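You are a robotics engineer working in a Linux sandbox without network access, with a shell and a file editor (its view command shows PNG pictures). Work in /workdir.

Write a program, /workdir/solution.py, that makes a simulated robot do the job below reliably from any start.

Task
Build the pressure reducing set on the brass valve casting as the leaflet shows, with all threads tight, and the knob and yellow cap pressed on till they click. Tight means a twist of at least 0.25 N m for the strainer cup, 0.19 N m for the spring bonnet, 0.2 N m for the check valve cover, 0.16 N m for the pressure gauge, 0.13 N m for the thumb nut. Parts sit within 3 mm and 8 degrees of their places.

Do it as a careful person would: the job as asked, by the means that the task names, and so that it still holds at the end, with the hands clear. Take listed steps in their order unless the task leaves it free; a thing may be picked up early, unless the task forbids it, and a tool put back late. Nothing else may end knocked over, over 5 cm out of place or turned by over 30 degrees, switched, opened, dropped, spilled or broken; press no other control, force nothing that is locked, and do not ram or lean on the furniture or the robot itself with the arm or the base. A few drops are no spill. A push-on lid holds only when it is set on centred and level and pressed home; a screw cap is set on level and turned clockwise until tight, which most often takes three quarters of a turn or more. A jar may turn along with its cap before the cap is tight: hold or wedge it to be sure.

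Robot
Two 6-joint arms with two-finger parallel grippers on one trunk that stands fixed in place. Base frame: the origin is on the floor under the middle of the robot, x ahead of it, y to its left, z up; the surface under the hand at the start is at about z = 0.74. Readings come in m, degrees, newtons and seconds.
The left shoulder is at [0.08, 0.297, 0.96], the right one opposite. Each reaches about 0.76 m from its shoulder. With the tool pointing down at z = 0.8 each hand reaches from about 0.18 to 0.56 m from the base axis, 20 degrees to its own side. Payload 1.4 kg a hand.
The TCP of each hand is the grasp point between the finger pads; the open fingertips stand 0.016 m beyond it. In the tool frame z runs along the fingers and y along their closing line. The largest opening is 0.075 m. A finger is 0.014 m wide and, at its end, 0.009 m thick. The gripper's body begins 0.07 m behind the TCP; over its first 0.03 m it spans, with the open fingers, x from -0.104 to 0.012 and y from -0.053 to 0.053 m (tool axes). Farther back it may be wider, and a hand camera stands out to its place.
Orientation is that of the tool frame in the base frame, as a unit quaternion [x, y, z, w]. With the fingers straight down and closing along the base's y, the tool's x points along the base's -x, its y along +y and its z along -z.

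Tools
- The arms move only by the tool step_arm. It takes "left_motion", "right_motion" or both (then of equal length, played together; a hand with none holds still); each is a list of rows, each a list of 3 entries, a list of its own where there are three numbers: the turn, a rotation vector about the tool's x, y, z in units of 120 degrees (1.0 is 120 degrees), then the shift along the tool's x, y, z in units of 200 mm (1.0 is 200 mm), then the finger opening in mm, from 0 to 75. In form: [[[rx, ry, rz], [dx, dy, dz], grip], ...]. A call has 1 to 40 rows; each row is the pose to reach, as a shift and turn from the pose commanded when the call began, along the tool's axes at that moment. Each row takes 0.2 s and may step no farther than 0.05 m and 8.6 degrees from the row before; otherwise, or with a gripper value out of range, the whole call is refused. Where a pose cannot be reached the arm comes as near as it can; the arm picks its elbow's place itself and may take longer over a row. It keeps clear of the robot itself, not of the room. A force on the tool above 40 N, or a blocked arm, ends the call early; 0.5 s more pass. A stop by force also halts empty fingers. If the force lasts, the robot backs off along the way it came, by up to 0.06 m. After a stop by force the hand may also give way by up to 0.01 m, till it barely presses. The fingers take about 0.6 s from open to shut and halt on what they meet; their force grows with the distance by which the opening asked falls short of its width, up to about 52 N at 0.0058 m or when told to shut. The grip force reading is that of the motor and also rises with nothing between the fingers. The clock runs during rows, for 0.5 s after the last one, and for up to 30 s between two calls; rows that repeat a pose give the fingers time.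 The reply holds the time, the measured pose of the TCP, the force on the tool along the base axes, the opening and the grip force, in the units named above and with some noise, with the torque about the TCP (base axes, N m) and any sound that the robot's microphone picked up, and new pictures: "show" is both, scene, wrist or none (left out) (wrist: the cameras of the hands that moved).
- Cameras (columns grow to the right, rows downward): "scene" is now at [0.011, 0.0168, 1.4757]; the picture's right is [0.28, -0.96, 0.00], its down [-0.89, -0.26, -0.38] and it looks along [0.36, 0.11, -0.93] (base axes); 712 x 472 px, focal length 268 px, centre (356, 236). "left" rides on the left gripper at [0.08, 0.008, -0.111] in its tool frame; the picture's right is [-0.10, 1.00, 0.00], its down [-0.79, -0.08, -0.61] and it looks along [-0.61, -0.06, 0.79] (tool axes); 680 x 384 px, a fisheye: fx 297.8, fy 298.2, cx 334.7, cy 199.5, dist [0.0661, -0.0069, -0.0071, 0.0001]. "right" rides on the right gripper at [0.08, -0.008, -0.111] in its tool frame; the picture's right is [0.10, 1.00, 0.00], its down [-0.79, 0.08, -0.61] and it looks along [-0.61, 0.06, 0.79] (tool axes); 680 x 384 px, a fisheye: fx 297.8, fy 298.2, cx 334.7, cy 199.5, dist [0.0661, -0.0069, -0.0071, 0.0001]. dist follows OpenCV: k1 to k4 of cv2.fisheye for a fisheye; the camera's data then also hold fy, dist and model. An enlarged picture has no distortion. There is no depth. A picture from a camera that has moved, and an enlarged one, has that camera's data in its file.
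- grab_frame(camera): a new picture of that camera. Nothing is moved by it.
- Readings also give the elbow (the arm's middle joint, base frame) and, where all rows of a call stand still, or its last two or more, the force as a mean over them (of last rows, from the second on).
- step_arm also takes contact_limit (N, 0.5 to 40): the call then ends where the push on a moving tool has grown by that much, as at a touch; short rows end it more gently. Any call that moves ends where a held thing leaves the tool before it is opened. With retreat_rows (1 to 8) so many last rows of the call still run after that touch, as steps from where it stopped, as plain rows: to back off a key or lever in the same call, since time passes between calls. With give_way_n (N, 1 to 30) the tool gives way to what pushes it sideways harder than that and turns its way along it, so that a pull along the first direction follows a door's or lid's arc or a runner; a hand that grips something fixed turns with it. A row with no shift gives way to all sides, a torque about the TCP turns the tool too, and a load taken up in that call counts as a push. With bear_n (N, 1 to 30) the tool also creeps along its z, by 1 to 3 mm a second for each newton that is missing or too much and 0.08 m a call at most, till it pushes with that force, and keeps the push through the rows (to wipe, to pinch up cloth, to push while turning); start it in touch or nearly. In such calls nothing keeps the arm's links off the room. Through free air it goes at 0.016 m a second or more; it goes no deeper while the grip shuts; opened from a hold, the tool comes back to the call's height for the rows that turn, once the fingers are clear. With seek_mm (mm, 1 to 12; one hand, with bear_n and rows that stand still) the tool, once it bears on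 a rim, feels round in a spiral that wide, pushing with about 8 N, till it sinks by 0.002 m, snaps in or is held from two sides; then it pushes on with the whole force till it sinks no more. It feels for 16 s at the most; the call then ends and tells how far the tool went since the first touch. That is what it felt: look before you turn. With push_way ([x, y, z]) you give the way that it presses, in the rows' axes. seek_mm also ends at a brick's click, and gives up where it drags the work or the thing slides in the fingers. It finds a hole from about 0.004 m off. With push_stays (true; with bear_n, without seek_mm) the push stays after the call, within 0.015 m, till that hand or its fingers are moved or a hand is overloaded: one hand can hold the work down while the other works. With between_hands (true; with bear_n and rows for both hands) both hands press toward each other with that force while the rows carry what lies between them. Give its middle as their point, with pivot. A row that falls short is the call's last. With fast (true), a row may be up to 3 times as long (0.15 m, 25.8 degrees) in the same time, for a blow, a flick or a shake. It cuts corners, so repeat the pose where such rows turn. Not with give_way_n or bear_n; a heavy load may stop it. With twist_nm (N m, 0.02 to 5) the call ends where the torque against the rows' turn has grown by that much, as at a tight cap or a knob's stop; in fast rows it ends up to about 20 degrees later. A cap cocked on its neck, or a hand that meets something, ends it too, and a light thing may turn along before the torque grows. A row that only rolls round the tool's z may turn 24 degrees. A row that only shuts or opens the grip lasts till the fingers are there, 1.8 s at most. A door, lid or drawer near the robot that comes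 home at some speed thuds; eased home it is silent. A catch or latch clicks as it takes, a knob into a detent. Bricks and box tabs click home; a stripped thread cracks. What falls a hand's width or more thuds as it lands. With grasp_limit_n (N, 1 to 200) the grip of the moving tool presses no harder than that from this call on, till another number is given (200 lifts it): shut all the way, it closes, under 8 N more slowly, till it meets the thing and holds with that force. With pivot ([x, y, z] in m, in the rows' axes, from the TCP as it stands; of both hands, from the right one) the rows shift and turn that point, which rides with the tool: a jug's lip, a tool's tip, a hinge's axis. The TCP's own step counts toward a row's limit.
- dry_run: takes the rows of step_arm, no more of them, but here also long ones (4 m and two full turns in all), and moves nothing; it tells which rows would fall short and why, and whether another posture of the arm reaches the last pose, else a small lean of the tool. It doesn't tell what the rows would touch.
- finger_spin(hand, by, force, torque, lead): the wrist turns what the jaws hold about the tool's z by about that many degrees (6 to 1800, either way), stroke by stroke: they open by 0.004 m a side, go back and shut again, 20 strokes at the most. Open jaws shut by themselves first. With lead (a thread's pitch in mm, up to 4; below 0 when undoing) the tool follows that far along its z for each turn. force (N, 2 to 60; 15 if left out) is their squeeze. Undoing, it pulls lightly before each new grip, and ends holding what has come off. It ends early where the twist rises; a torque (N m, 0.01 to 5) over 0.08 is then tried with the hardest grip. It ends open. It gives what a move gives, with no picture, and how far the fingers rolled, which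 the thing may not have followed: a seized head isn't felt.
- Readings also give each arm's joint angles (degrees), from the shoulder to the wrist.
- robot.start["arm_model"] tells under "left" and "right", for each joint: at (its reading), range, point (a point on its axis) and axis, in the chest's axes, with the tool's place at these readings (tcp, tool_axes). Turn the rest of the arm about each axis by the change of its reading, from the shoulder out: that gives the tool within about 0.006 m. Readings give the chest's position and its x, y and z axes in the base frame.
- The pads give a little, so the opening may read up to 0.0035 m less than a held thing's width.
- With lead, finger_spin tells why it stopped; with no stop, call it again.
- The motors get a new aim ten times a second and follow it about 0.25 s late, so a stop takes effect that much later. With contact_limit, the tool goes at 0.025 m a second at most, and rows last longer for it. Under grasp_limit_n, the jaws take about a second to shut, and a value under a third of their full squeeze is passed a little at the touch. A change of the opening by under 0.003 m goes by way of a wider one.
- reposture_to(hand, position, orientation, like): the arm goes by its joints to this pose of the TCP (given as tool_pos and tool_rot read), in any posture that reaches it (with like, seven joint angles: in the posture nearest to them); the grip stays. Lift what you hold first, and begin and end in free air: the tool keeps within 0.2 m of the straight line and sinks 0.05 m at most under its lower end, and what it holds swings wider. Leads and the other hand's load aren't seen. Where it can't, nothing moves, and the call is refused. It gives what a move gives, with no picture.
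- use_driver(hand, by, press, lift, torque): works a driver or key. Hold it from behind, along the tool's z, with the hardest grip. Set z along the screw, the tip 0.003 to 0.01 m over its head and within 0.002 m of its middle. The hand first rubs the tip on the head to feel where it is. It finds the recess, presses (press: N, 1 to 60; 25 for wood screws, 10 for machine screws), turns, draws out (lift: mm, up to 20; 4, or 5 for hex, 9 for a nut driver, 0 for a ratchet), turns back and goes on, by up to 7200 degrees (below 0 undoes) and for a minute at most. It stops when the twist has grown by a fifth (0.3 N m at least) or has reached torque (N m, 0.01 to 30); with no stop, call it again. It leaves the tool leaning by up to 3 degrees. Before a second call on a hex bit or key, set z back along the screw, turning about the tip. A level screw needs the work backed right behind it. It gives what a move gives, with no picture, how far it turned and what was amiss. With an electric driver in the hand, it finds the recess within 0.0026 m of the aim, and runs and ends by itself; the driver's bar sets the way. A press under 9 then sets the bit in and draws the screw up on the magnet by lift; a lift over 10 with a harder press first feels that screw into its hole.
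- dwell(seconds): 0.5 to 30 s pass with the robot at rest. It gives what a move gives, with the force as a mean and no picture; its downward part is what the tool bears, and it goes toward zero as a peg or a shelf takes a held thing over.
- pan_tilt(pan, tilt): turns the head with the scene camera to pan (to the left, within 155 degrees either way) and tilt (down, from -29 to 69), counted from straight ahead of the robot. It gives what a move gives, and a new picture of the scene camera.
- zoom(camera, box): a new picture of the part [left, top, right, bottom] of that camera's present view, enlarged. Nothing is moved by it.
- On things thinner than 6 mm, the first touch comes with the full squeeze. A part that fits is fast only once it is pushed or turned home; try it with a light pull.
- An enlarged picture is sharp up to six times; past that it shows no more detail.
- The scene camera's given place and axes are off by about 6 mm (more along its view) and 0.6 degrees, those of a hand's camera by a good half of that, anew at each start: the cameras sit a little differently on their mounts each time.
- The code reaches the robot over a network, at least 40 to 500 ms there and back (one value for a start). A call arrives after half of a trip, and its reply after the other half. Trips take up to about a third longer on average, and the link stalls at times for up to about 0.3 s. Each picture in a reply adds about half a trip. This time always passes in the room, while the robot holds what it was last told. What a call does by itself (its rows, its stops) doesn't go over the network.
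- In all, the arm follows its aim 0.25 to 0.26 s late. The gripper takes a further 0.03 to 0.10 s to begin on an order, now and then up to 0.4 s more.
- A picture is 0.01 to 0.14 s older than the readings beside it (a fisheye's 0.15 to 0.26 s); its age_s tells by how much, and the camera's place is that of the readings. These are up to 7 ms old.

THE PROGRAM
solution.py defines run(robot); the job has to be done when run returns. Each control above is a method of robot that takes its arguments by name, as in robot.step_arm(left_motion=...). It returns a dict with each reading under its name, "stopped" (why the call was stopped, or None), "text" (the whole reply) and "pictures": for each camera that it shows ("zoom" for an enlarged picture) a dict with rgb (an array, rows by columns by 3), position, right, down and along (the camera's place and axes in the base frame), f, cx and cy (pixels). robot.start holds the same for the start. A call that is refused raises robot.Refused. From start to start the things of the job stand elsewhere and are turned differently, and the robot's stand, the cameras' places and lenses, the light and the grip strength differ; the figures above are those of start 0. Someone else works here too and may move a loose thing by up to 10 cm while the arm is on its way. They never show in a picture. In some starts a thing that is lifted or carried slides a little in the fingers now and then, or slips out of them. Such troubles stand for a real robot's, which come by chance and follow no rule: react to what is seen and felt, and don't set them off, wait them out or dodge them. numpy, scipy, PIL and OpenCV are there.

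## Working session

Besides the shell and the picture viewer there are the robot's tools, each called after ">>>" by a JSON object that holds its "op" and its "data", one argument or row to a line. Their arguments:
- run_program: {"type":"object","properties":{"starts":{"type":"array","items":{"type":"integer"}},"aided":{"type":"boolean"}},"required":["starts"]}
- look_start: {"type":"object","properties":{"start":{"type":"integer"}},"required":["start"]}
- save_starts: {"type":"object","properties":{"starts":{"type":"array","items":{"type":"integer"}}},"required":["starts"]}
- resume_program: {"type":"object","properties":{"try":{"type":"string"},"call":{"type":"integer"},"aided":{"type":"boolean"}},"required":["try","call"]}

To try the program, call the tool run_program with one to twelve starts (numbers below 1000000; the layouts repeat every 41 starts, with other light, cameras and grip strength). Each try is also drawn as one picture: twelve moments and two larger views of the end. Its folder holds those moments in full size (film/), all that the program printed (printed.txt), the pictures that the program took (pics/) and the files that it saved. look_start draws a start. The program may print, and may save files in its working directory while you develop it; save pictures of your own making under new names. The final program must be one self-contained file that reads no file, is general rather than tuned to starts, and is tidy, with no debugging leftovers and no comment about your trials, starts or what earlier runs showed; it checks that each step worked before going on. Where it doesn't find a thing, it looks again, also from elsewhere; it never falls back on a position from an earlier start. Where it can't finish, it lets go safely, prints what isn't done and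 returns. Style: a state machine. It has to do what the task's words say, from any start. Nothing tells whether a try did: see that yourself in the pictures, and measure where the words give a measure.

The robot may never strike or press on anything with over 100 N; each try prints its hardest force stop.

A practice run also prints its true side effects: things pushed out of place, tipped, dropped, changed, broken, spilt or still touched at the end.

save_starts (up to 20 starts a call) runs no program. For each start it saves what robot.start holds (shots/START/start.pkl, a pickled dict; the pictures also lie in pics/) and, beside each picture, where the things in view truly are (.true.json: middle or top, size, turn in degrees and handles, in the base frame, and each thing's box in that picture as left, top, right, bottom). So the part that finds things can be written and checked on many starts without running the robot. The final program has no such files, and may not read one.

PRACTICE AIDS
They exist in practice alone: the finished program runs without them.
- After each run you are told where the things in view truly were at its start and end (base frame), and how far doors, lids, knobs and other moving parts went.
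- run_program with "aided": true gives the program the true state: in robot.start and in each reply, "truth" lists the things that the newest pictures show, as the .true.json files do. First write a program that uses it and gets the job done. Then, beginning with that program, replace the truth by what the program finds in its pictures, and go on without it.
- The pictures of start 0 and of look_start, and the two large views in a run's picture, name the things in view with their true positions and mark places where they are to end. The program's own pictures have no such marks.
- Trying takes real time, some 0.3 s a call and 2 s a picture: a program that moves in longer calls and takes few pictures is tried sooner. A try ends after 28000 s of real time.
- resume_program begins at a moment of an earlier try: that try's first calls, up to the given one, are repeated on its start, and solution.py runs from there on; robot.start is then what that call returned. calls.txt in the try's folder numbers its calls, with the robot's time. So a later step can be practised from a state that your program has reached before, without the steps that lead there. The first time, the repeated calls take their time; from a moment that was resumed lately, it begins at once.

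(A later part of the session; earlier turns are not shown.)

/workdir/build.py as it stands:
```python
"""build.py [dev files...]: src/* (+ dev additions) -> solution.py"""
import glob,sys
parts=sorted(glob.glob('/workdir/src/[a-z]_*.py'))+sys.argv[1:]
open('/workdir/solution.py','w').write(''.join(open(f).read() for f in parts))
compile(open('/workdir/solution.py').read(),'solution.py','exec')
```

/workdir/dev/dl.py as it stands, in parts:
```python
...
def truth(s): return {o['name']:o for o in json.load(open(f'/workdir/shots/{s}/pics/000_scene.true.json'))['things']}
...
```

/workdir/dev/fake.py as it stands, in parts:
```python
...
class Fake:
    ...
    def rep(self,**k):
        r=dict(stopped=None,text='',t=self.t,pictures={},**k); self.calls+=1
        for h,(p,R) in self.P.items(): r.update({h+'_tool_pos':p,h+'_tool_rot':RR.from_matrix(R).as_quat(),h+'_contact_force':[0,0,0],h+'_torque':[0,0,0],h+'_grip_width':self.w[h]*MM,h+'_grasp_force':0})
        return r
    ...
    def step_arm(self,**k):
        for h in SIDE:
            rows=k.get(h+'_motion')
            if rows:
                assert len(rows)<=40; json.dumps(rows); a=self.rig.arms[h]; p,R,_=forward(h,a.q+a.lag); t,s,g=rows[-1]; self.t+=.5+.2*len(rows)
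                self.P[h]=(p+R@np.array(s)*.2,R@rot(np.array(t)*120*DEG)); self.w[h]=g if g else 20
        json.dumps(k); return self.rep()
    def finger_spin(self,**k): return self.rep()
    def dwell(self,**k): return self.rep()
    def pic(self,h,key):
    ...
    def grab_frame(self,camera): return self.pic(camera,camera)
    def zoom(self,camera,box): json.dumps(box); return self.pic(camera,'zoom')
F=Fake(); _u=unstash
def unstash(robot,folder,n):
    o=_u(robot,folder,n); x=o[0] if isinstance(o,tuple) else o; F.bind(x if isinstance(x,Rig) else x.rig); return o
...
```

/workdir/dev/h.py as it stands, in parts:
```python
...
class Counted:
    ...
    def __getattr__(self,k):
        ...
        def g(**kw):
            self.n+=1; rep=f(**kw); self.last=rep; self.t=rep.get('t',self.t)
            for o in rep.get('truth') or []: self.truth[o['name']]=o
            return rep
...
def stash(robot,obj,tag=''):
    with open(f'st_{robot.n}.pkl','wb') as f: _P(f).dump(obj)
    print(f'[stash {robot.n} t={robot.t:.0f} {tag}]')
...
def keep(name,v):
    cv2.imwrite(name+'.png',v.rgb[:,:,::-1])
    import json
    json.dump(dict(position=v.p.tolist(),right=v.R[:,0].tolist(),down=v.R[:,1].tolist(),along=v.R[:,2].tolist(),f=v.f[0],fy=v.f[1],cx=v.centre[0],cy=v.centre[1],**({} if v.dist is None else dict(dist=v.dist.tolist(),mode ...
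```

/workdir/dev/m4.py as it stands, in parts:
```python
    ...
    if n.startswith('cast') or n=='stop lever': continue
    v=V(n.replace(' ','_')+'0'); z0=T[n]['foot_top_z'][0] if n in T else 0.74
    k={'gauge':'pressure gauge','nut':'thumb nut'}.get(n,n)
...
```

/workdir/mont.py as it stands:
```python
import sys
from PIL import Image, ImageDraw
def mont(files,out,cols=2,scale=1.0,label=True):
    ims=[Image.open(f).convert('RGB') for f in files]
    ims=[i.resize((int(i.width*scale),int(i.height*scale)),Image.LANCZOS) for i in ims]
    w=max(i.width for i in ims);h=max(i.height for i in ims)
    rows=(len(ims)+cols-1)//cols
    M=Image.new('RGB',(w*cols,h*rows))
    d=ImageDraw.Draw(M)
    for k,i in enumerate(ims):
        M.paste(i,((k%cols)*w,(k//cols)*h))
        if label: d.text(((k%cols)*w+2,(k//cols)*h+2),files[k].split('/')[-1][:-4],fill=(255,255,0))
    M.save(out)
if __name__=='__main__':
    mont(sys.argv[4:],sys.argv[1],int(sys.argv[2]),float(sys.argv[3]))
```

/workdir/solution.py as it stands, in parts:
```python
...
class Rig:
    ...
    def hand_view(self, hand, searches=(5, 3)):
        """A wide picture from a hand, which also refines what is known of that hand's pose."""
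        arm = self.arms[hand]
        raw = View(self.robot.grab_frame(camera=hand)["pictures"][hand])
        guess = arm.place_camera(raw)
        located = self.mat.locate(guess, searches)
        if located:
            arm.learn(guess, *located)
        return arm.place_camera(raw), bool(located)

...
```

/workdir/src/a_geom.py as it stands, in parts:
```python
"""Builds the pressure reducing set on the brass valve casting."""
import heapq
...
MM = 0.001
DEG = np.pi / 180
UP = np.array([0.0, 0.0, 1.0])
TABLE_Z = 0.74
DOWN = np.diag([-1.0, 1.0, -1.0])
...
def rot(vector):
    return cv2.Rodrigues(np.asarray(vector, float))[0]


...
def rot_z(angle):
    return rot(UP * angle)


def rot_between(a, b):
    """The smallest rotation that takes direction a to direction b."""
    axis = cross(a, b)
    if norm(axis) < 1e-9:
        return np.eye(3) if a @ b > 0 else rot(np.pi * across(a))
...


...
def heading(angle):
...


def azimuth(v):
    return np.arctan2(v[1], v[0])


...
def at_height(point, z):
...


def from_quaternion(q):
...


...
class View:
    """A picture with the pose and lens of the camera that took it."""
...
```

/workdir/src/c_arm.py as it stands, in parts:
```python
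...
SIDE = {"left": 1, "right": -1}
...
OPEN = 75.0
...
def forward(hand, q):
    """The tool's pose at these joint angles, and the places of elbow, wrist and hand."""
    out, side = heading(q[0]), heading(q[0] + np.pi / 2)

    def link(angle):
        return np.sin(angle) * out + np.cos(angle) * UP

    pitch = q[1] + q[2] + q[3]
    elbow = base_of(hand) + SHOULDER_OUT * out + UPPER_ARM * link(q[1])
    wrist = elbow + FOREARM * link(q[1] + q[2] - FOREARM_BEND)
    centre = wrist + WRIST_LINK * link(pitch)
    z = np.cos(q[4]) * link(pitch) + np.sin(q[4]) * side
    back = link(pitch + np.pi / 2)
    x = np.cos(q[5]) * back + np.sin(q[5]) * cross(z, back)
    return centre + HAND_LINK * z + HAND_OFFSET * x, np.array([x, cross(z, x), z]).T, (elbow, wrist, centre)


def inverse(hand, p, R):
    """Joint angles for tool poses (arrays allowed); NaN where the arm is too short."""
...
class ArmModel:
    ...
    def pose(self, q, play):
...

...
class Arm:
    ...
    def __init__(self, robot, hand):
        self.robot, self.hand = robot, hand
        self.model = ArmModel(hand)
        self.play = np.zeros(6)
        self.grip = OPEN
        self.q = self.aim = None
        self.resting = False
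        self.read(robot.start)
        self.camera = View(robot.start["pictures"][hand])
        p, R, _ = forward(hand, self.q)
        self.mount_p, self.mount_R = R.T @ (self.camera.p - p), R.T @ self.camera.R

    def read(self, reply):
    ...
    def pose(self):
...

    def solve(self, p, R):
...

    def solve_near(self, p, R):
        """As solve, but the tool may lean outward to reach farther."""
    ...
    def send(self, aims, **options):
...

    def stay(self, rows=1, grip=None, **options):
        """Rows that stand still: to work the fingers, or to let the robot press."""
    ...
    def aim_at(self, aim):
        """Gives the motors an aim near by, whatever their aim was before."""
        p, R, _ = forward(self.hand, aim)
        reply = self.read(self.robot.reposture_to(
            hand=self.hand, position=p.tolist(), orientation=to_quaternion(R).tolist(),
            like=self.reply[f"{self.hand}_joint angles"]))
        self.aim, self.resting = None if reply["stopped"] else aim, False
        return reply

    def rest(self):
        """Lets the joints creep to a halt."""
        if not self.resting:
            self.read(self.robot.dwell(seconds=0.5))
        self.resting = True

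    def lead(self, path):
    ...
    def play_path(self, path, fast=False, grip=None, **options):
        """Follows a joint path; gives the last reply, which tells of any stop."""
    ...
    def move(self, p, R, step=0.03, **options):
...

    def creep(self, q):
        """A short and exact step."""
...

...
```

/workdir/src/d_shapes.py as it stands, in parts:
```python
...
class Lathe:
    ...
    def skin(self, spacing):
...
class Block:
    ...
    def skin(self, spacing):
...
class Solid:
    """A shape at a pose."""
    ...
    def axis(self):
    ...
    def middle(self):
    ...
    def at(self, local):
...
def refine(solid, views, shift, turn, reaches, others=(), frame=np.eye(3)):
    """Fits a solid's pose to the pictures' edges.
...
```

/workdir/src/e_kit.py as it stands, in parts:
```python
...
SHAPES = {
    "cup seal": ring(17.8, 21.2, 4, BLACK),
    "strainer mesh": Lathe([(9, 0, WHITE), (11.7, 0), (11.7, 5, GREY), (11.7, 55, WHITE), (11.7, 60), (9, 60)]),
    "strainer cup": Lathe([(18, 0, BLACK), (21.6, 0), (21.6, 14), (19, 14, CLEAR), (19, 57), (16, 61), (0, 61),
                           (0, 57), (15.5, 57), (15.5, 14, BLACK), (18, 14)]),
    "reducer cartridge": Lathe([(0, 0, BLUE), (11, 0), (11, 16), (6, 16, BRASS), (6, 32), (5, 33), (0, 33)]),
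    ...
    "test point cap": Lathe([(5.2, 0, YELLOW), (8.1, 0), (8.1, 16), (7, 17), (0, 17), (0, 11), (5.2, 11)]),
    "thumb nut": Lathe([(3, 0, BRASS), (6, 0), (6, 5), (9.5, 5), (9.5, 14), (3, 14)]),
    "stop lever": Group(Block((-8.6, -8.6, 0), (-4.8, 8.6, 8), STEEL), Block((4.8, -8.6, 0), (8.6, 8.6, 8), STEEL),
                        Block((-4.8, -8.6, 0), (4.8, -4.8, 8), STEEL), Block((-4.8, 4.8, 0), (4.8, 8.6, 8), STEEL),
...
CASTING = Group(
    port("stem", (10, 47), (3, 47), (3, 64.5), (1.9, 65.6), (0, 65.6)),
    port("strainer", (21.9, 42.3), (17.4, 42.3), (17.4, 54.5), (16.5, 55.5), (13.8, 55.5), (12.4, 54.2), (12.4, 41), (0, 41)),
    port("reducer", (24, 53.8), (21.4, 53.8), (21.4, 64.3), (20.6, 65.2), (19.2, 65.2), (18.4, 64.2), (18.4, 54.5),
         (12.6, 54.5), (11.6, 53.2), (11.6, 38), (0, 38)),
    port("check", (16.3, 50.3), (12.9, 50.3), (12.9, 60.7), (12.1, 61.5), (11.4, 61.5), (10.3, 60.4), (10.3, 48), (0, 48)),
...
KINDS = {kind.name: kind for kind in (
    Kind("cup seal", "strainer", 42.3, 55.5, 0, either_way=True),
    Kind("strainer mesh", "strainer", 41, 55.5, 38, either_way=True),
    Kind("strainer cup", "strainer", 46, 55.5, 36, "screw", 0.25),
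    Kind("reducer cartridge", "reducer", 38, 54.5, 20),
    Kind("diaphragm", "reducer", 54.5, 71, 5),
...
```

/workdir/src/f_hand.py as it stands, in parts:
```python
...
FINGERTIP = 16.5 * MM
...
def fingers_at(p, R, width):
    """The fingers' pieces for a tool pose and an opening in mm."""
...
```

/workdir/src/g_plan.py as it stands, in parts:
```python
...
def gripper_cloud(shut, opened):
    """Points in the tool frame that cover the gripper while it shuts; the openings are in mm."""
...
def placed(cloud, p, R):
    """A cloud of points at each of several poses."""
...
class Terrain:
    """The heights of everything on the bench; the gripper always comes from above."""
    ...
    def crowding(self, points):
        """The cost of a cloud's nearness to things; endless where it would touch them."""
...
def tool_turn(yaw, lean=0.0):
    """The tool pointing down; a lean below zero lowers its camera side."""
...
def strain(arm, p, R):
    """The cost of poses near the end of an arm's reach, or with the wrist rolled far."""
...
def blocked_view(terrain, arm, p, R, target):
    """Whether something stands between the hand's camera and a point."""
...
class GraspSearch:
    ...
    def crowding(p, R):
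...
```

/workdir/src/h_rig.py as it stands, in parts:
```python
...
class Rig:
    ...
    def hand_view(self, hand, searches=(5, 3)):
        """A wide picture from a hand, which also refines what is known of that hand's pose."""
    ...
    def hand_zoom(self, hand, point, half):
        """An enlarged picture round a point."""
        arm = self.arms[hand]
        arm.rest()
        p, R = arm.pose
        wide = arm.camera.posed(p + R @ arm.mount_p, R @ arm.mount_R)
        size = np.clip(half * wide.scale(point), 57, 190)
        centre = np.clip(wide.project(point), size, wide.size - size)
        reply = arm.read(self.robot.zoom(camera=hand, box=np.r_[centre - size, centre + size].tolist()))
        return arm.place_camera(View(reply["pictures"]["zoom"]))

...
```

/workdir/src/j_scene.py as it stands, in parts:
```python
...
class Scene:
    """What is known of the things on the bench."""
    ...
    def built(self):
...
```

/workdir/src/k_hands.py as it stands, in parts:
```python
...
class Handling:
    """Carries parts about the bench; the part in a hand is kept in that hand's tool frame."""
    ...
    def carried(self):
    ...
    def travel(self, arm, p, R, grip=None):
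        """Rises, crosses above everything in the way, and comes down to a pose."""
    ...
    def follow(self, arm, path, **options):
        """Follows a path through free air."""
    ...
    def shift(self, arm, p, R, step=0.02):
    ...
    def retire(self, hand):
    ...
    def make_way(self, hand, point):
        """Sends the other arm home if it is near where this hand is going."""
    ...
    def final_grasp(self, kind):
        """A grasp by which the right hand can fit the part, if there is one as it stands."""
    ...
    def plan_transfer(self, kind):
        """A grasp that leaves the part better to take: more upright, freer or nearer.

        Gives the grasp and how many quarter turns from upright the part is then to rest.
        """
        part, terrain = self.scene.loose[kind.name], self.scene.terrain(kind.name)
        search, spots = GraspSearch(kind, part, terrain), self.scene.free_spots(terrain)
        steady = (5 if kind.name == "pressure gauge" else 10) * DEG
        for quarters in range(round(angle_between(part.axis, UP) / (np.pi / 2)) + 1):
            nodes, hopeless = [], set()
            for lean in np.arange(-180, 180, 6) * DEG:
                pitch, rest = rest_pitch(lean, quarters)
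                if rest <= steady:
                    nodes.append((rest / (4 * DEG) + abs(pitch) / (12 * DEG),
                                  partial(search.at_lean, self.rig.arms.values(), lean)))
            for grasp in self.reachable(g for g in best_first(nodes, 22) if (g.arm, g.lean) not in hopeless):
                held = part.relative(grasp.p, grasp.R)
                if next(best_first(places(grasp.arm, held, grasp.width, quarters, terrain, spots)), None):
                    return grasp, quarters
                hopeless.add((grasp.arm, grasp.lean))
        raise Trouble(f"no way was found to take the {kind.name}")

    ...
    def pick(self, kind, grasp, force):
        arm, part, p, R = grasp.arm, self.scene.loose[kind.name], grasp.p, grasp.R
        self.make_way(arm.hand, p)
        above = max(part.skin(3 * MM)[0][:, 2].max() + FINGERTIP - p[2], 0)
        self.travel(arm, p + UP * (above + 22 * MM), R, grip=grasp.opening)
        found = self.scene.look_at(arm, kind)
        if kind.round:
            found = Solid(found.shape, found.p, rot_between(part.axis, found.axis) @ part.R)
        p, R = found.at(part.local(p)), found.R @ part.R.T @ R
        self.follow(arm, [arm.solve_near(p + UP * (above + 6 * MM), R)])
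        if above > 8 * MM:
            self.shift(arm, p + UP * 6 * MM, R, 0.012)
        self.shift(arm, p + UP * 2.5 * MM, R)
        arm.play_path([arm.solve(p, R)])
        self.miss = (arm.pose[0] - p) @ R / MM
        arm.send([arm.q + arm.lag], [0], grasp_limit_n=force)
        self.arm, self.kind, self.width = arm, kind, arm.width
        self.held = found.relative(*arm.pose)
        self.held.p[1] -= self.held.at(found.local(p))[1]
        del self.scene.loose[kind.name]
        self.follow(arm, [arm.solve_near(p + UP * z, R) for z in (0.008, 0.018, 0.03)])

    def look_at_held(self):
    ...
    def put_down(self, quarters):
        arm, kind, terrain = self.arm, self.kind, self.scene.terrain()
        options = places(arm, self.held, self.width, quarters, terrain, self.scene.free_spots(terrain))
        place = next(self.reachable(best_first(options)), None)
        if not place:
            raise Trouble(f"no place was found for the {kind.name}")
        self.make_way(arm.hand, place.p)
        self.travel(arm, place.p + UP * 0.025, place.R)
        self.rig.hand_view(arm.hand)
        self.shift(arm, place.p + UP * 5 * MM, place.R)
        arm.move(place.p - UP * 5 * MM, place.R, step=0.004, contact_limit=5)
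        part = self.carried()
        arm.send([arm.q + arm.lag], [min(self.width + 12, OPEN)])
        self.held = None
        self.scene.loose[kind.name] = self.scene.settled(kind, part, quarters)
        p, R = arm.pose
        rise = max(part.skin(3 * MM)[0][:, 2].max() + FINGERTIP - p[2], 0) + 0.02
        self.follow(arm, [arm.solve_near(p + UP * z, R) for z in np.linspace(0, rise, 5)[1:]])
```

```bash
cd /workdir && python3 - <<'EOF'
s=open('src/k_hands.py').read()
s=s.replace('''        self.follow(arm, [arm.solve_near(p + UP * (above + 6 * MM), R)])
        if above > 8 * MM:
            self.shift(arm, p + UP * 6 * MM, R, 0.012)
        self.shift(arm, p + UP * 2.5 * MM, R)
        arm.play_path([arm.solve(p, R)])
        self.miss = (arm.pose[0] - p) @ R / MM
        arm.send([arm.q + arm.lag], [0], grasp_limit_n=force)
''','''        arm.creep(arm.solve_near(p + UP * (above + 6 * MM), R))
        if above > 8 * MM:
            self.shift(arm, p + UP * 6 * MM, R, 0.012)
        self.shift(arm, p + UP * 2.5 * MM, R)
        arm.play_path([arm.solve(p, R)])
        self.miss = (arm.pose[0] - p) @ R / MM
        arm.stay(grip=0, grasp_limit_n=force)
''')
s=s.replace('arm.send([arm.q + arm.lag], [min(self.width + 12, OPEN)])','arm.stay(grip=min(self.width + 12, OPEN))')
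open('src/k_hands.py','w').write(s)
EOF
cat > dev/x_asm.py <<'EOF'
LOG=[]
def log(tag,v,so,arm):
    tag=f'{len(LOG):02d}_'+tag.replace(' ','_'); keep(tag,v); LOG.append((tag,so.p,so.R,*arm.pose,arm.width)); pickle.dump(LOG,open('LOG.pkl','wb'))
def setup(robot):
    rig,T,off,tiles=unstash(robot,'012_start1',38); sc=Scene(rig); sc.off=off
    for a in rig.arms.values(): a.aim=None; a.resting=False; a.reply=robot.start
    sc.loose={n:Solid(SHAPES[n],at_height(np.array(o['centre'])+off,o['foot_top_z'][0])) for n,o in T.items() if n in SHAPES}
    sc.loose['stop lever']=Solid(SHAPES['stop lever'],sc.loose['stop lever'].p-[0,.024,0],rot_z(90*DEG))
    sc.loose['pressure gauge']=Solid(SHAPES['pressure gauge'],np.array([.353,-.078,.74])+off); sc.loose['thumb nut']=Solid(SHAPES['thumb nut'],np.array([.561,-.086,.74])+off)
    c=Solid(CASTING,at_height(np.array(T['valve casting']['centre'])+off,.74),rot_z(86*DEG))
    sc.casting,share=refine(c,tiles,[.003,.003,1e-4],[0,0,.02],[3,2,1,.6])
    return Handling(rig,sc)
class Moved(Exception): pass
_look_at=Scene.look_at
def look_at(self,arm,kind):
    f=_look_at(self,arm,kind)
    if self.seen[2]<0.2:
        self.rig.robot.grab_frame(camera='scene'); o=self.rig.robot.truth[kind.name]; print('MOVED',kind.name,o['centre'],o['foot_top_z'],o['tilt'])
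        self.loose[kind.name]=Solid(kind.shape,at_height(np.array(o['centre'])+self.off,o['foot_top_z'][0])); raise Moved
    return f
Scene.look_at=look_at
def pick(H,kind,g,force):
    H.pick(kind,g,force); v,so,share,ok,moved=H.scene.seen; log(f'pick {kind.name}',v,so,H.arm)
    print(f'pick {g.arm.hand} {kind.name} c {g.cost:.1f} mat {ok:d} sh {share:.2f} miss',H.miss,f'w {g.width:.1f} {H.width:.1f} {H.arm.width:.1f}')
def look_held(H):
    was=H.held; v,share=H.look_at_held(); log('held '+H.kind.name,v,H.carried(),H.arm)
    print(f'  held',H.held.p*1000,'axis',H.held.axis[:2]/DEG,f'sh {share:.2f}')
def show(H):
    """side and under views of the held part from the left camera"""
    L,A=H.rig.arms['left'],H.arm; X=np.array([0.33,-0.10,0.96]); k=H.kind
    for j,(R,el) in enumerate(((tool_turn(-10*DEG),0),(rot([55*DEG,0,0])@tool_turn(-10*DEG),0))):
        try:
            H.travel(A,X-R@H.held.middle,R)
            if j==0:
                d=heading(-90*DEG); RL=tool_turn(-90*DEG,-52.5*DEG); H.travel(L,X-0.33*d-RL@L.mount_p,RL,grip=75); H.rig.hand_view('left')
            so=H.carried(); log(f'side{j} {k.name}',H.rig.hand_zoom('left',so.middle,0.01),so,A)
        except Trouble as e: print('show',e)
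    H.retire('left')
def get(H,name,force=50,look=True):
    kind=KINDS[name]
    for _ in range(4):
        try:
            g=H.final_grasp(kind)
            if g: pick(H,kind,g,force); break
            g,q=H.plan_transfer(kind); pick(H,kind,g,25); H.put_down(q)
        except Moved: pass
    look_held(H)
    if look: show(H)
def port_at(H,z,kind=None): return H.scene.casting.at([(kind or H.kind).port,0,z])
def plan_fit(H):
    k,arm,sc=H.kind,H.arm,H.scene; ys=np.arange(-180,180,5)*DEG
    if not k.round: ys=np.array([azimuth(-sc.casting.R[:,0])-azimuth(DOWN@H.held.R[:,0])])
    R=np.array([tool_turn(y) for y in ys]); p=port_at(H,k.seat)-R@H.held.p
    cloud=gripper_cloud(round(H.width),round(H.width)+8)
    pieces=[s.carried(sc.casting.p,sc.casting.R) for s in CASTING.pieces if abs(s.middle[0]-k.port)>4*MM or s.size>0.1]
    others=Terrain(sc.floor,pieces+[b for n,b in zip(sc.fitted,sc.built()) if KINDS[n].port!=k.port]+list(sc.loose.values()))
    roll=np.nan_to_num(inverse('right',p,R)[:,5]); base=strain(arm,p,R)+np.array([others.crowding(c) for c in placed(cloud,p,R)])
    cost=base+np.minimum(strain(arm,p+UP*0.06,R),5)+3*blocked_view(others,arm,p+UP*0.03,R,port_at(H,k.mouth+.004))
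    if k.fix=='screw': cost+=0.5*roll
    i=cost.argmin(); ok=base<4.5; lo=hi=0
    while ok[(i+hi+1)%len(ys)] and hi<40: hi+=1
    while ok[(i-lo-1)%len(ys)] and lo<40: lo+=1
    H.span=(ys[i]-lo*5*DEG,ys[i],ys[i]+hi*5*DEG)
    return R[i],cost.min(),ys[i]
def state(H,tag,r=None):
    arm=H.arm; so=H.carried(); d=(so.p-port_at(H,0))*1000
    print(f'  {tag}',d.round(1),'F',arm.force,f'Tz {arm.torque[2]} w {arm.width:.1f} roll {arm.q[5]/DEG:.0f}',(r['stopped'] or '')[:40] if r else '',snd(r) if r else '')
def snd(r): return [(k[-12:],v) for k,v in r.items() if k not in KEYS and v and not k.startswith(('stopped','left_mean','right joints'))] or ''
KEYS={'stopped','text','t','truth','pictures','chest position','chest axes','head pan, tilt'}|{h+'_'+k for h in SIDE for k in ('tool_pos','tool_rot','contact_force','torque','grip_width','grasp_force','joint angles','elbow')}
def look_port(H,tag='port'):
    k,arm,sc=H.kind,H.arm,H.scene; p,R=arm.pose
    v=H.rig.hand_zoom('right',port_at(H,k.mouth),0.07); log(tag+' '+k.name,v,sc.casting,arm)
    others=fingers_at(p,R,arm.width)+([H.carried()] if H.held else [])+sc.built(); old=port_at(H,k.mouth)
    sc.casting,share=refine(sc.casting,[v],[.003,.003,.0002],[0,0,.01],[3,2,1,.6,.4],others)
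    print('  port moved',(port_at(H,k.mouth)-old)*1000,f'sh {share:.2f}')
def align(H):
    k,arm,sc=H.kind,H.arm,H.scene; R,cost,yaw=plan_fit(H)
    top=max([k.mouth]+[s.skin(3*MM)[0][:,2].max() for n,s in sc.fitted.items() if KINDS[n].port==k.port])
    print(f'  span',np.round(np.array(H.span)/DEG),f'cost {cost:.1f} top {top*1000:.0f}')
    H.make_way('right',port_at(H,0)); H.travel(arm,port_at(H,top+.016)-R@H.held.p,R); H.rig.hand_view('right'); look_held(H); look_port(H)
    R=rot_between(R@H.held.axis,UP)@R
    if not k.round: R=rot_z(azimuth(-sc.casting.R[:,0])-azimuth(R@H.held.R[:,0]))@R
    G=lambda z:port_at(H,z)-R@H.held.p
    for dz in (10,6,3): arm.creep(arm.solve_near(G(top+dz*MM),R))
    state(H,f'+3')
    if top>k.mouth+.004:
        r=arm.move(G(k.mouth+.006),R,step=0.005,contact_limit=8); state(H,'lower',r)
        if not r['stopped']: arm.creep(arm.solve_near(G(k.mouth+.003),R)); state(H,'+3')
    return R,G
def true_of(H,robot,kind,pic=False):
    v=H.rig.hand_zoom('right',port_at(H,kind.seat+kind.height/2,kind),0.045)
    if pic: log('done '+kind.name,v,H.scene.casting,H.rig.arms['right'])
    T={o['name']:o for o in robot.last['truth']}; t=T.get(kind.name); c=robot.truth.get('valve casting')
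    if not t: return str(list(T))
    return f"TRUE {(np.array(t['centre'])-c['centre']-kind.port*heading((c['yaw']+.3)*DEG))[:2]*1000} z {(np.array(t['foot_top_z'])-.74)*1000} tilt {t['tilt']} yaw {t['yaw']} c {c['centre'][:2]} {c['yaw']}"
def leave(H,robot):
    arm,k,sc=H.arm,H.kind,H.scene; arm.stay(grip=min(75,H.width+8)); p,R=arm.pose; H.held=None
    sc.fitted[k.name]=Solid(k.shape,[k.port,0,k.seat],rot_z(np.pi))
    rise=max(TABLE_Z+k.seat+k.height+FINGERTIP-p[2],0)+.025
    arm.play_path([arm.solve_near(p+UP*z,R) for z in np.linspace(0,rise,6)[1:]]); print('  ',true_of(H,robot,k,True))
def enter(H,goal):
    k,arm=H.kind,H.arm; R,G=align(H)
    r=arm.move(G(goal-.001),R,step=0.003,contact_limit=6); state(H,'down',r)
    if r['stopped'] and H.carried().p[2]-TABLE_Z>max(k.mouth-.003,goal+.002):
        r=arm.stay(3,bear_n=8,seek_mm=8); state(H,'seek',r)
    return R,G
def stroke(H,R,a,b,z,step=8,**kw):
    """turn the tool from yaw offset a to b about the port with the part's foot at z"""
    arm=H.arm; n=int(abs(b-a)/(step*DEG))+1
    return arm.play_path([arm.solve(port_at(H,z)-rot_z(y)@R@H.held.p,rot_z(y)@R) for y in np.linspace(a,b,n+1)[1:]],**kw)
def screw(H,robot,R,n,torque,span=90,force=50):
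    arm,k=H.arm,H.kind; lo,mid,hi=H.span; lo,hi=max(lo-mid,-span*DEG),hi-mid; hi=min(hi,lo+span*DEG); a=0
    for i in range(n):
        if a-lo>10*DEG:
            z=H.carried().p[2]-TABLE_Z
            r=stroke(H,R,a,lo,z,bear_n=4,twist_nm=torque); state(H,f'turn {(a-lo)/DEG:.0f}',r); print('     ',true_of(H,robot,k))
            if r['stopped']: return r
        z=H.carried().p[2]-TABLE_Z; arm.stay(grip=H.width+8)
        stroke(H,R,lo,hi,z+.001); a=hi; arm.creep(arm.solve(port_at(H,z)-rot_z(a)@R@H.held.p,rot_z(a)@R)); arm.stay(grip=0,grasp_limit_n=force)
EOF
cat > dev/x_r.py <<'EOF'
def run(robot):
    robot=Counted(robot); H=setup(robot); A=H.rig.arms['right']
    for n in ('cup seal','strainer mesh','strainer cup','reducer cartridge','diaphragm','slip ring','coil spring','spring plate','spring bonnet','setting knob'):
        try:
            k=KINDS[n]; get(H,n); R,G=enter(H,k.seat-.001)
            if k.fix=='screw':
                stash(robot,H,n); screw(H,robot,R,10,k.torque)
                stash(robot,H,n+' tight')
            if k.fix=='click':
                for f in (8,15,25):
                    r=A.stay(6,bear_n=f); state(H,f'bear {f}',r)
            leave(H,robot); stash(robot,H)
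        except Trouble as e:
            print('TROUBLE',n,e); break
EOF
python3 - <<'EOF'
s=open('/workdir/dev/fake.py').read()
s=s.replace("forward(h,a.q+a.lag)","forward(h,a.q if a.aim is None else a.aim)")
s=s.replace("h+'_grasp_force':0})","h+'_grasp_force':0,h+'_joint angles':[0]*7})").replace("text='',","text='',truth=[],")
s=s.replace("    def dwell(","    def reposture_to(self,hand,position,orientation,like): json.dumps([position,orientation,like]); self.t+=.9; self.P[hand]=(np.array(position),from_quaternion(orientation)); return self.rep()\n    def dwell(")
s=s.replace("F=Fake(); _u","Scene.look_at=globals().get('_look_at',Scene.look_at)\nF=Fake(); F.start={h+'_joint angles':[0]*7 for h in SIDE}; _u")
open('/workdir/dev/fake.py','w').write(s)
s=open('/workdir/dev/h.py').read()
s=s.replace("self.n+=1; rep=f(**kw);","rep=f(**kw); self.n+=1;")
open('/workdir/dev/h.py','w').write(s)
EOF
python3 build.py dev/h.py dev/x_asm.py dev/x_r.py && timeout 500 python3 dev/fake.py 2>&1 | tail -5; grep -c . runs/017_start1/calls.txt; grep -n "finger_spin" runs/017_start1/calls.txt
```

```text
  bear 15 [ -2.4  -0.5 107.9] F [0. 0. 0.] Tz 0.0 w 20.0 roll 72  
  bear 25 [ -2.4  -0.5 107.9] F [0. 0. 0.] Tz 0.0 w 20.0 roll 72  
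   []
[stash 741 t=614 ]
calls 685 sim 613.8999999999991 cpu 40.98599338531494
296
64:64 95.8 s finger_spin
197:197 280.8 s finger_spin
293:293 414.5 s finger_spin
```

>>> {"op": "resume_program", "data": {
  "try": "012_start1",
  "call": 38,
  "aided": true
}}

```text
start 1: the program crashed; ended at 51 s after 6 calls; force stops 0; side effects: none; picture: runs/020_start1/film.png
truly, at the start (base frame, m): valve casting middle [0.465, -0.198, 0.773], turned 86.0 degrees; strainer mesh middle [0.552, 0.32, 0.794], turned -90.0 degrees; cup seal middle [0.414, 0.32, 0.766], turned -90.0 degrees; reducer cartridge middle [0.48, 0.389, 0.757], turned 51.0 degrees; diaphragm middle [0.414, 0.25, 0.771], turned -90.0 degrees; slip ring middle [0.372, 0.4, 0.745], turned -157.0 degrees; coil spring middle [0.339, 0.325, 0.774], turned -102.0 degrees; spring plate middle [0.363, 0.013, 0.763], turned -54.0 degrees; check valve middle [0.387, 0.182, 0.772], turned -28.0 degrees; fibre washer middle [0.414, 0.11, 0.766], turned -90.0 degrees; stop lever middle [0.35, 0.224, 0.766], turned -90.0 degrees; strainer cup middle [0.541, 0.098, 0.785], turned 9.0 degrees; spring bonnet middle [0.58, 0.261, 0.791], turned 46.0 degrees; setting knob middle [0.538, 0.394, 0.749], turned 76.0 degrees; check valve cover middle [0.352, -0.162, 0.753], turned 94.0 degrees; test point cap middle [0.3, 0.236, 0.748], turned 105.0 degrees
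truly, at the end (base frame, m): valve casting middle [0.465, -0.198, 0.773], turned 86.0 degrees; strainer mesh middle [0.552, 0.32, 0.794], turned -90.0 degrees; cup seal middle [0.414, 0.32, 0.766], turned -90.0 degrees; reducer cartridge middle [0.48, 0.389, 0.757], turned 51.0 degrees; diaphragm middle [0.414, 0.25, 0.771], turned -90.0 degrees; slip ring middle [0.372, 0.4, 0.745], turned -157.0 degrees; coil spring middle [0.339, 0.325, 0.774], turned -102.0 degrees; spring plate middle [0.363, 0.013, 0.763], turned -54.0 degrees; check valve middle [0.387, 0.182, 0.772], turned -28.0 degrees; fibre washer middle [0.414, 0.11, 0.766], turned -90.0 degrees; stop lever middle [0.35, 0.224, 0.766], turned -90.0 degrees; strainer cup middle [0.541, 0.098, 0.785], turned 9.0 degrees; spring bonnet middle [0.58, 0.261, 0.791], turned 46.0 degrees; setting knob middle [0.538, 0.394, 0.749], turned 76.0 degrees; check valve cover middle [0.352, -0.162, 0.753], turned 94.0 degrees; test point cap middle [0.3, 0.236, 0.748], turned 105.0 degrees
Traceback (most recent call last):
  File "solution.py", line 1854, in run
    k=KINDS[n]; get(H,n); R,G=enter(H,k.seat-.001)
                ~~~^^^^^
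  File "solution.py", line 1775, in get
    g,q=H.plan_transfer(kind); pick(H,kind,g,25); H.put_down(q)
                               ~~~~^^^^^^^^^^^^^
  File "solution.py", line 1753, in pick
    H.pick(kind,g,force); v,so,share,ok,moved=H.scene.seen; log(f'pick {kind.name}',v,so,H.arm)
    ~~~~~~^^^^^^^^^^^^^^
  File "solution.py", line 1649, in pick
    found = self.scene.look_at(arm, kind)
  File "solution.py", line 1746, in look_at
    f=_look_at(self,arm,kind)
  File "solution.py", line 1515, in look_at
    _, located = self.rig.hand_view(arm.hand)
                 ~~~~~~~~~~~~~~~~~~^^^^^^^^^^
  File "solution.py", line 1421, in hand_view
    raw = View(arm.read(self.robot.grab_frame(camera=hand))["pictures"][hand])
               ~~~~~~~~^^^^^^^^^^^^^^^^^^^^^^^^^^^^^^^^^^^^
  File "solution.py", line 613, in read
    q = inverse(self.hand, value("tool_pos"), from_quaternion(value("tool_rot")))
                           ~~~~~^^^^^^^^^^^^
  File "solution.py", line 611, in value
    return np.array(reply[f"{self.hand}_{name}"], float)
                    ~~~~~^^^^^^^^^^^^^^^^^^^^^^^
KeyError: 'left_tool_pos'
```

```bash
cd /workdir && python3 - <<'EOF'
s=open('src/h_rig.py').read()
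s=s.replace('View(arm.read(self.robot.grab_frame(camera=hand))["pictures"][hand])','View(self.robot.grab_frame(camera=hand)["pictures"][hand])')
s=s.replace('arm.read(self.robot.zoom(camera=hand, box=np.r_[centre - size, centre + size].tolist()))','self.robot.zoom(camera=hand, box=np.r_[centre - size, centre + size].tolist())')
open('src/h_rig.py','w').write(s)
s=open('src/c_arm.py').read()
s=s.replace('''        if not self.resting:
            self.read(self.robot.dwell(seconds=0.5))
        self.resting = True
''','''        self.read(self.robot.dwell(seconds=0.5))
''').replace("        self.resting = False\n","").replace('self.aim, self.resting = None if reply["stopped"] else aim, False','self.aim = None if reply["stopped"] else aim')
open('src/c_arm.py','w').write(s)
EOF
python3 build.py dev/h.py dev/x_asm.py dev/x_r.py
```

```text
(no output)
```

>>> {"op": "resume_program", "data": {
  "try": "012_start1",
  "call": 38,
  "aided": true
}}

```text
start 1: the program ran to its end; ended at 588 s after 433 calls; force stops 0; side effects: none; picture: runs/021_start1/film.png
truly, at the start (base frame, m): valve casting middle [0.465, -0.198, 0.773], turned 86.0 degrees; strainer mesh middle [0.552, 0.32, 0.794], turned -90.0 degrees; cup seal middle [0.414, 0.32, 0.766], turned -90.0 degrees; reducer cartridge middle [0.48, 0.389, 0.757], turned 51.0 degrees; diaphragm middle [0.414, 0.25, 0.771], turned -90.0 degrees; slip ring middle [0.372, 0.4, 0.745], turned -157.0 degrees; coil spring middle [0.339, 0.325, 0.774], turned -102.0 degrees; spring plate middle [0.363, 0.013, 0.763], turned -54.0 degrees; check valve middle [0.387, 0.182, 0.772], turned -28.0 degrees; fibre washer middle [0.414, 0.11, 0.766], turned -90.0 degrees; stop lever middle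 [0.35, 0.224, 0.766], turned -90.0 degrees; strainer cup middle [0.541, 0.098, 0.785], turned 9.0 degrees; spring bonnet middle [0.58, 0.261, 0.791], turned 46.0 degrees; setting knob middle [0.538, 0.394, 0.749], turned 76.0 degrees; check valve cover middle [0.352, -0.162, 0.753], turned 94.0 degrees; test point cap middle [0.3, 0.236, 0.748], turned 105.0 degrees
truly, at the end (base frame, m): valve casting middle [0.47, -0.19, 0.773], turned 86.0 degrees; strainer mesh middle [0.466, -0.249, 0.807], turned 56.0 degrees; cup seal middle [0.466, -0.248, 0.784], turned 63.0 degrees; reducer cartridge middle [0.47, -0.188, 0.793], turned -34.0 degrees; diaphragm middle [0.297, -0.394, 0.747], turned 130.0 degrees; slip ring middle [0.29, -0.014, 0.745], turned 75.0 degrees; coil spring middle [0.339, 0.325, 0.774], turned -102.0 degrees; spring plate middle [0.363, 0.013, 0.763], turned -54.0 degrees; check valve middle [0.387, 0.182, 0.772], turned -28.0 degrees; fibre washer middle [0.414, 0.11, 0.766], turned -90.0 degrees; stop lever middle [0.35, 0.224, 0.766], turned -90.0 degrees; strainer cup middle [0.466, -0.248, 0.817], turned -8.0 degrees; spring bonnet middle [0.58, 0.261, 0.791], turned 46.0 degrees; setting knob middle [0.538, 0.394, 0.749], turned 76.0 degrees; check valve cover middle [0.352, -0.162, 0.753], turned 94.0 degrees; test point cap middle [0.3, 0.236, 0.748], turned 105.0 degrees
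.4 1.2 6.7] Tz 0.08 w 37.0 roll 8  
      TRUE [ 0.68 -1.12] z [ 49. 110.] tilt 0 yaw 84.0 c [0.464, -0.198] 86.0
  turn 90 [ 2.3  0.2 43.5] F [ 5.9 -0.1  7.9] Tz 0.07 w 37.0 roll 8  
      TRUE [ 0.68 -1.12] z [ 48. 109.] tilt 0 yaw -6.0 c [0.464, -0.198] 86.0
  turn 90 [ 2.   0.4 41.9] F [3.4 0.9 7.3] Tz 0.09 w 36.9 roll 8  
      TRUE [ 0.68 -1.12] z [ 48. 109.] tilt 0 yaw -96.0 c [0.464, -0.198] 86.0
  turn 90 [ 1.7  0.3 40. ] F [3.5 0.4 6.4] Tz 0.1 w 37.4 roll 8  
      TRUE [ 0.68 -1.12] z [ 47. 108.] tilt 0 yaw 175.0 c [0.464, -0.198] 86.0
  turn 90 [ 2.3  0.2 38.8] F [2.5 0.7 7.1] Tz 0.09 w 37.0 roll 8  
      TRUE [ 0.68 -1.12] z [ 47. 108.] tilt 0 yaw 85.0 c [0.464, -0.198] 86.0
  turn 90 [ 2.3  0.2 37.1] F [4.8 0.6 8. ] Tz 0.07 w 37.0 roll 8  
      TRUE [ 0.68 -1.12] z [ 47. 108.] tilt 0 yaw -5.0 c [0.464, -0.198] 86.0
[stash 314 t=398 strainer cup tight]
   TRUE [-0.32 -1.12] z [ 47. 108.] tilt 0 yaw -5.0 c [0.464, -0.198] 86.0
[stash 318 t=402 ]
pick left reducer cartridge c 0.9 mat 1 sh 0.83 miss [2.4  0.33 1.42] w 22.0 20.8 20.8
pick right reducer cartridge c 0.9 mat 1 sh 0.87 miss [-0.37 -0.32 -0.49] w 12.0 10.1 10.1
  held [-1.27 -0.05 35.8 ] axis [2.09 0.  ] sh 0.82
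  span [-35.  25. 135.] cost 0.4 top 54
  held [-0.73  0.08 35.86] axis [ 2.21 -0.11] sh 0.82
  port moved [-0.6  -0.05 -0.07] sh 0.49
  +3 [-1.5 -0.5 55.8] F [-7.  -3.2 -0.3] Tz 0.0 w 10.1 roll -11  
  down [ 0.3  0.1 38. ] F [-3.1  0.   0.6] Tz 0.02 w 10.1 roll -11 stopped in row 7 (right hand): the force 
   TRUE [-0.19 -2.99] z [44. 79.] tilt 4 yaw -28.0 c [0.469, -0.195] 86.0
[stash 382 t=472 ]
pick left diaphragm c 1.1 mat 1 sh 0.71 miss [-0.82 -0.49  0.12] w 20.0 18.8 18.8
pick right diaphragm c 1.1 mat 1 sh 0.69 miss [1.32 0.61 0.43] w 20.0 18.5 20.0
  held [-2.74 -0.13 20.76] axis [2.3  0.03] sh 0.69
  span [-25.  35. 130.] cost 0.5 top 71
  held [-3.19  0.03 20.64] axis [2.32 0.01] sh 0.70
  port moved [ 0.17 -0.18 -0.01] sh 0.25
  +3 [-1.2 -0.1 71.7] F [3.5 0.7 0.4] Tz 0.07 w 18.8 roll -20  
  down [-1.5 -0.4 70.3] F [-0.9 -0.4 -0.4] Tz 0.0 w 18.8 roll -20 stopped in row 5 (right hand): the force 
  seek [-0.8 -0.2 67.1] F [ 4.   1.5 11.7] Tz 0.05 w 18.8 roll -21  [('t_mean force', [0.13, 0.35, 9.35]), (' first touch', [-0.0005, -0.0014, -0.001])]
   TRUE [-11.19  -8.99] z [ 82. 110.] tilt 20 yaw 165.0 c [0.47, -0.19] 86.0
[stash 446 t=558 ]
pick left slip ring c 1.4 mat 1 sh 0.65 miss [ 1.09 -0.8  -0.16] w 35.0 34.8 34.8
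TROUBLE slip ring the right arm fell short
```

```bash
cd /workdir && cut -c1-200 runs/021_start1/printed.txt | head -62; ls runs/021_start1/*.png | wc -l; cd runs/021_start1 && python3 ../../mont.py ../../tmp/m.png 6 0.45 *done*.png *side*.png
```

```text
pick left cup seal c 1.7 mat 1 sh 0.78 miss [0.14 0.51 0.18] w 42.0 42.1 42.0
pick right cup seal c 0.9 mat 1 sh 0.81 miss [ 1.87 -0.29  0.14] w 42.0 41.5 41.5
  held [-2.06 -0.06 15.58] axis [-3.35 -0.37] sh 0.53
  span [-115.  -50.  -30.] cost 1.2 top 56
  held [-1.73 -0.34 14.3 ] axis [ 1.42 -0.67] sh 0.59
  port moved [ 0.89 -0.15 -0.13] sh 0.60
  +3 [ 0.1 -0.1 57.6] F [-3.3  0.7  1.5] Tz -0.02 w 41.5 roll 49  
  down [ 0.1  0.2 43.5] F [0.4 0.5 4.9] Tz -0.05 w 41.5 roll 49  
   TRUE [-0.32 -2.12] z [42. 46.] tilt 0 yaw 59.0 c [0.465, -0.198] 86.0
[stash 102 t=110 ]
pick left strainer mesh c 1.1 mat 1 sh 0.74 miss [0.74 2.96 5.02] w 23.0 23.4 23.4
pick right strainer mesh c 0.9 mat 1 sh 0.70 miss [-1.16 -0.34 -0.39] w 23.0 22.9 22.6
  held [ 2.16  0.21 54.27] axis [ 0.64 -0.24] sh 0.66
  span [-115.    5.  125.] cost 0.3 top 56
  held [ 2.22  0.04 53.96] axis [ 0.95 -0.37] sh 0.71
  port moved [ 0.02  0.27 -0.15] sh 0.53
  +3 [-0.9 -1.  57.6] F [ 1.7 -0.8  0.8] Tz 0.05 w 22.6 roll -1  
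  down [-0.4  0.3 38.4] F [-0.3 -0.4  0.9] Tz -0.02 w 22.6 roll -0  
   TRUE [-1.32 -2.12] z [37. 97.] tilt 0 yaw 56.0 c [0.465, -0.198] 86.0
[stash 164 t=180 ]
pick left strainer cup c 1.6 mat 1 sh 0.56 miss [ 0.55  0.45 -1.38] w 38.0 38.3 38.3
MOVED strainer cup [0.301, -0.072, 0.771] [0.74, 0.801] 0
pick right strainer cup c 1.0 mat 1 sh 0.57 miss [-0.12 -0.14  0.1 ] w 38.0 37.4 37.4
  held [ 0.87 -0.2  48.66] axis [ 2.03 -0.17] sh 0.65
  span [-115.   85.  125.] cost 0.2 top 101
  held [ 0.87  0.09 48.57] axis [ 2.28 -0.34] sh 0.62
  port moved [-1.25 -0.06 -0.01] sh 0.55
  +3 [ -1.5   0.5 101.8] F [3.4 1.3 0. ] Tz -0.05 w 37.4 roll -73  
  lower [-1.7 -1.5 59.2] F [0.8 0.4 1.3] Tz -0.02 w 37.4 roll -73  
  +3 [-1.4 -1.1 57.2] F [-2.5 -0.3 -0.4] Tz -0.01 w 37.4 roll -74  
  down [-0.6 -1.9 53.5] F [-0.1 -0.4 -0.2] Tz 0.02 w 37.5 roll -73 stopped in row 5 (right hand): the force 
  seek [ 1.  -5.5 50.7] F [-5.8  2.8 10.2] Tz -0.06 w 37.1 roll -72  [('t_mean force', [-1.56, 0.96, 9.26]), (' first touch', [0.0005, -0.0006, -0.0013])]
[stash 233 t=272 strainer cup]
  turn 90 [-0.2  0.6 50.8] F [2.5 0.8 5. ] Tz 0.05 w 37.1 roll 8  
      TRUE [-0.32 -1.12] z [ 50. 111.] tilt 0 yaw 83.0 c [0.465, -0.198] 86.0
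  turn 90 [ 1.8  0.2 49.3] F [3.6 0.9 6.9] Tz 0.1 w 37.2 roll 8  
      TRUE [ 0.68 -1.12] z [ 50. 111.] tilt 0 yaw -7.0 c [0.464, -0.198] 86.0
  turn 90 [ 2.2  0.1 48. ] F [2.7 0.7 6.5] Tz 0.11 w 37.0 roll 8  
      TRUE [ 0.68 -1.12] z [ 49. 110.] tilt 0 yaw -96.0 c [0.464, -0.198] 86.0
  turn 90 [ 1.6  0.3 46.7] F [6.7 1.  8.6] Tz 0.15 w 37.1 roll 8  
      TRUE [ 0.68 -1.12] z [ 49. 110.] tilt 0 yaw 174.0 c [0.464, -0.198] 86.0
  turn 90 [ 2.5  0.3 44.9] F [4.4 1.2 6.7] Tz 0.08 w 37.0 roll 8  
      TRUE [ 0.68 -1.12] z [ 49. 110.] tilt 0 yaw 84.0 c [0.464, -0.198] 86.0
  turn 90 [ 2.3  0.2 43.5] F [ 5.9 -0.1  7.9] Tz 0.07 w 37.0 roll 8  
      TRUE [ 0.68 -1.12] z [ 48. 109.] tilt 0 yaw -6.0 c [0.464, -0.198] 86.0
  turn 90 [ 2.   0.4 41.9] F [3.4 0.9 7.3] Tz 0.09 w 36.9 roll 8  
      TRUE [ 0.68 -1.12] z [ 48. 109.] tilt 0 yaw -96.0 c [0.464, -0.198] 86.0
  turn 90 [ 1.7  0.3 40. ] F [3.5 0.4 6.4] Tz 0.1 w 37.4 roll 8  
      TRUE [ 0.68 -1.12] z [ 47. 108.] tilt 0 yaw 175.0 c [0.464, -0.198] 86.0
  turn 90 [ 2.3  0.2 38.8] F [2.5 0.7 7.1] Tz 0.09 w 37.0 roll 8  
      TRUE [ 0.68 -1.12] z [ 47. 108.] tilt 0 yaw 85.0 c [0.464, -0.198] 86.0
  turn 90 [ 2.3  0.2 37.1] F [4.8 0.6 8. ] Tz 0.07 w 37.0 roll 8  
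      TRUE [ 0.68 -1.12] z [ 47. 108.] tilt 0 yaw -5.0 c [0.464, -0.198] 86.0
[stash 314 t=398 strainer cup tight]
   TRUE [-0.32 -1.12] z [ 47. 108.] tilt 0 yaw -5.0 c [0.464, -0.198] 86.0
[stash 318 t=402 ]
pick left reducer cartridge c 0.9 mat 1 sh 0.83 miss [2.4  0.33 1.42] w 22.0 20.8 20.8
pick right reducer cartridge c 0.9 mat 1 sh 0.87 miss [-0.37 -0.32 -0.49] w 12.0 10.1 10.1
  held [-1.27 -0.05 35.8 ] axis [2.09 0.  ] sh 0.82
  span [-35.  25. 135.] cost 0.4 top 54
  held [-0.73  0.08 35.86] axis [ 2.21 -0.11] sh 0.82
  port moved [-0.6  -0.05 -0.07] sh 0.49
42
```

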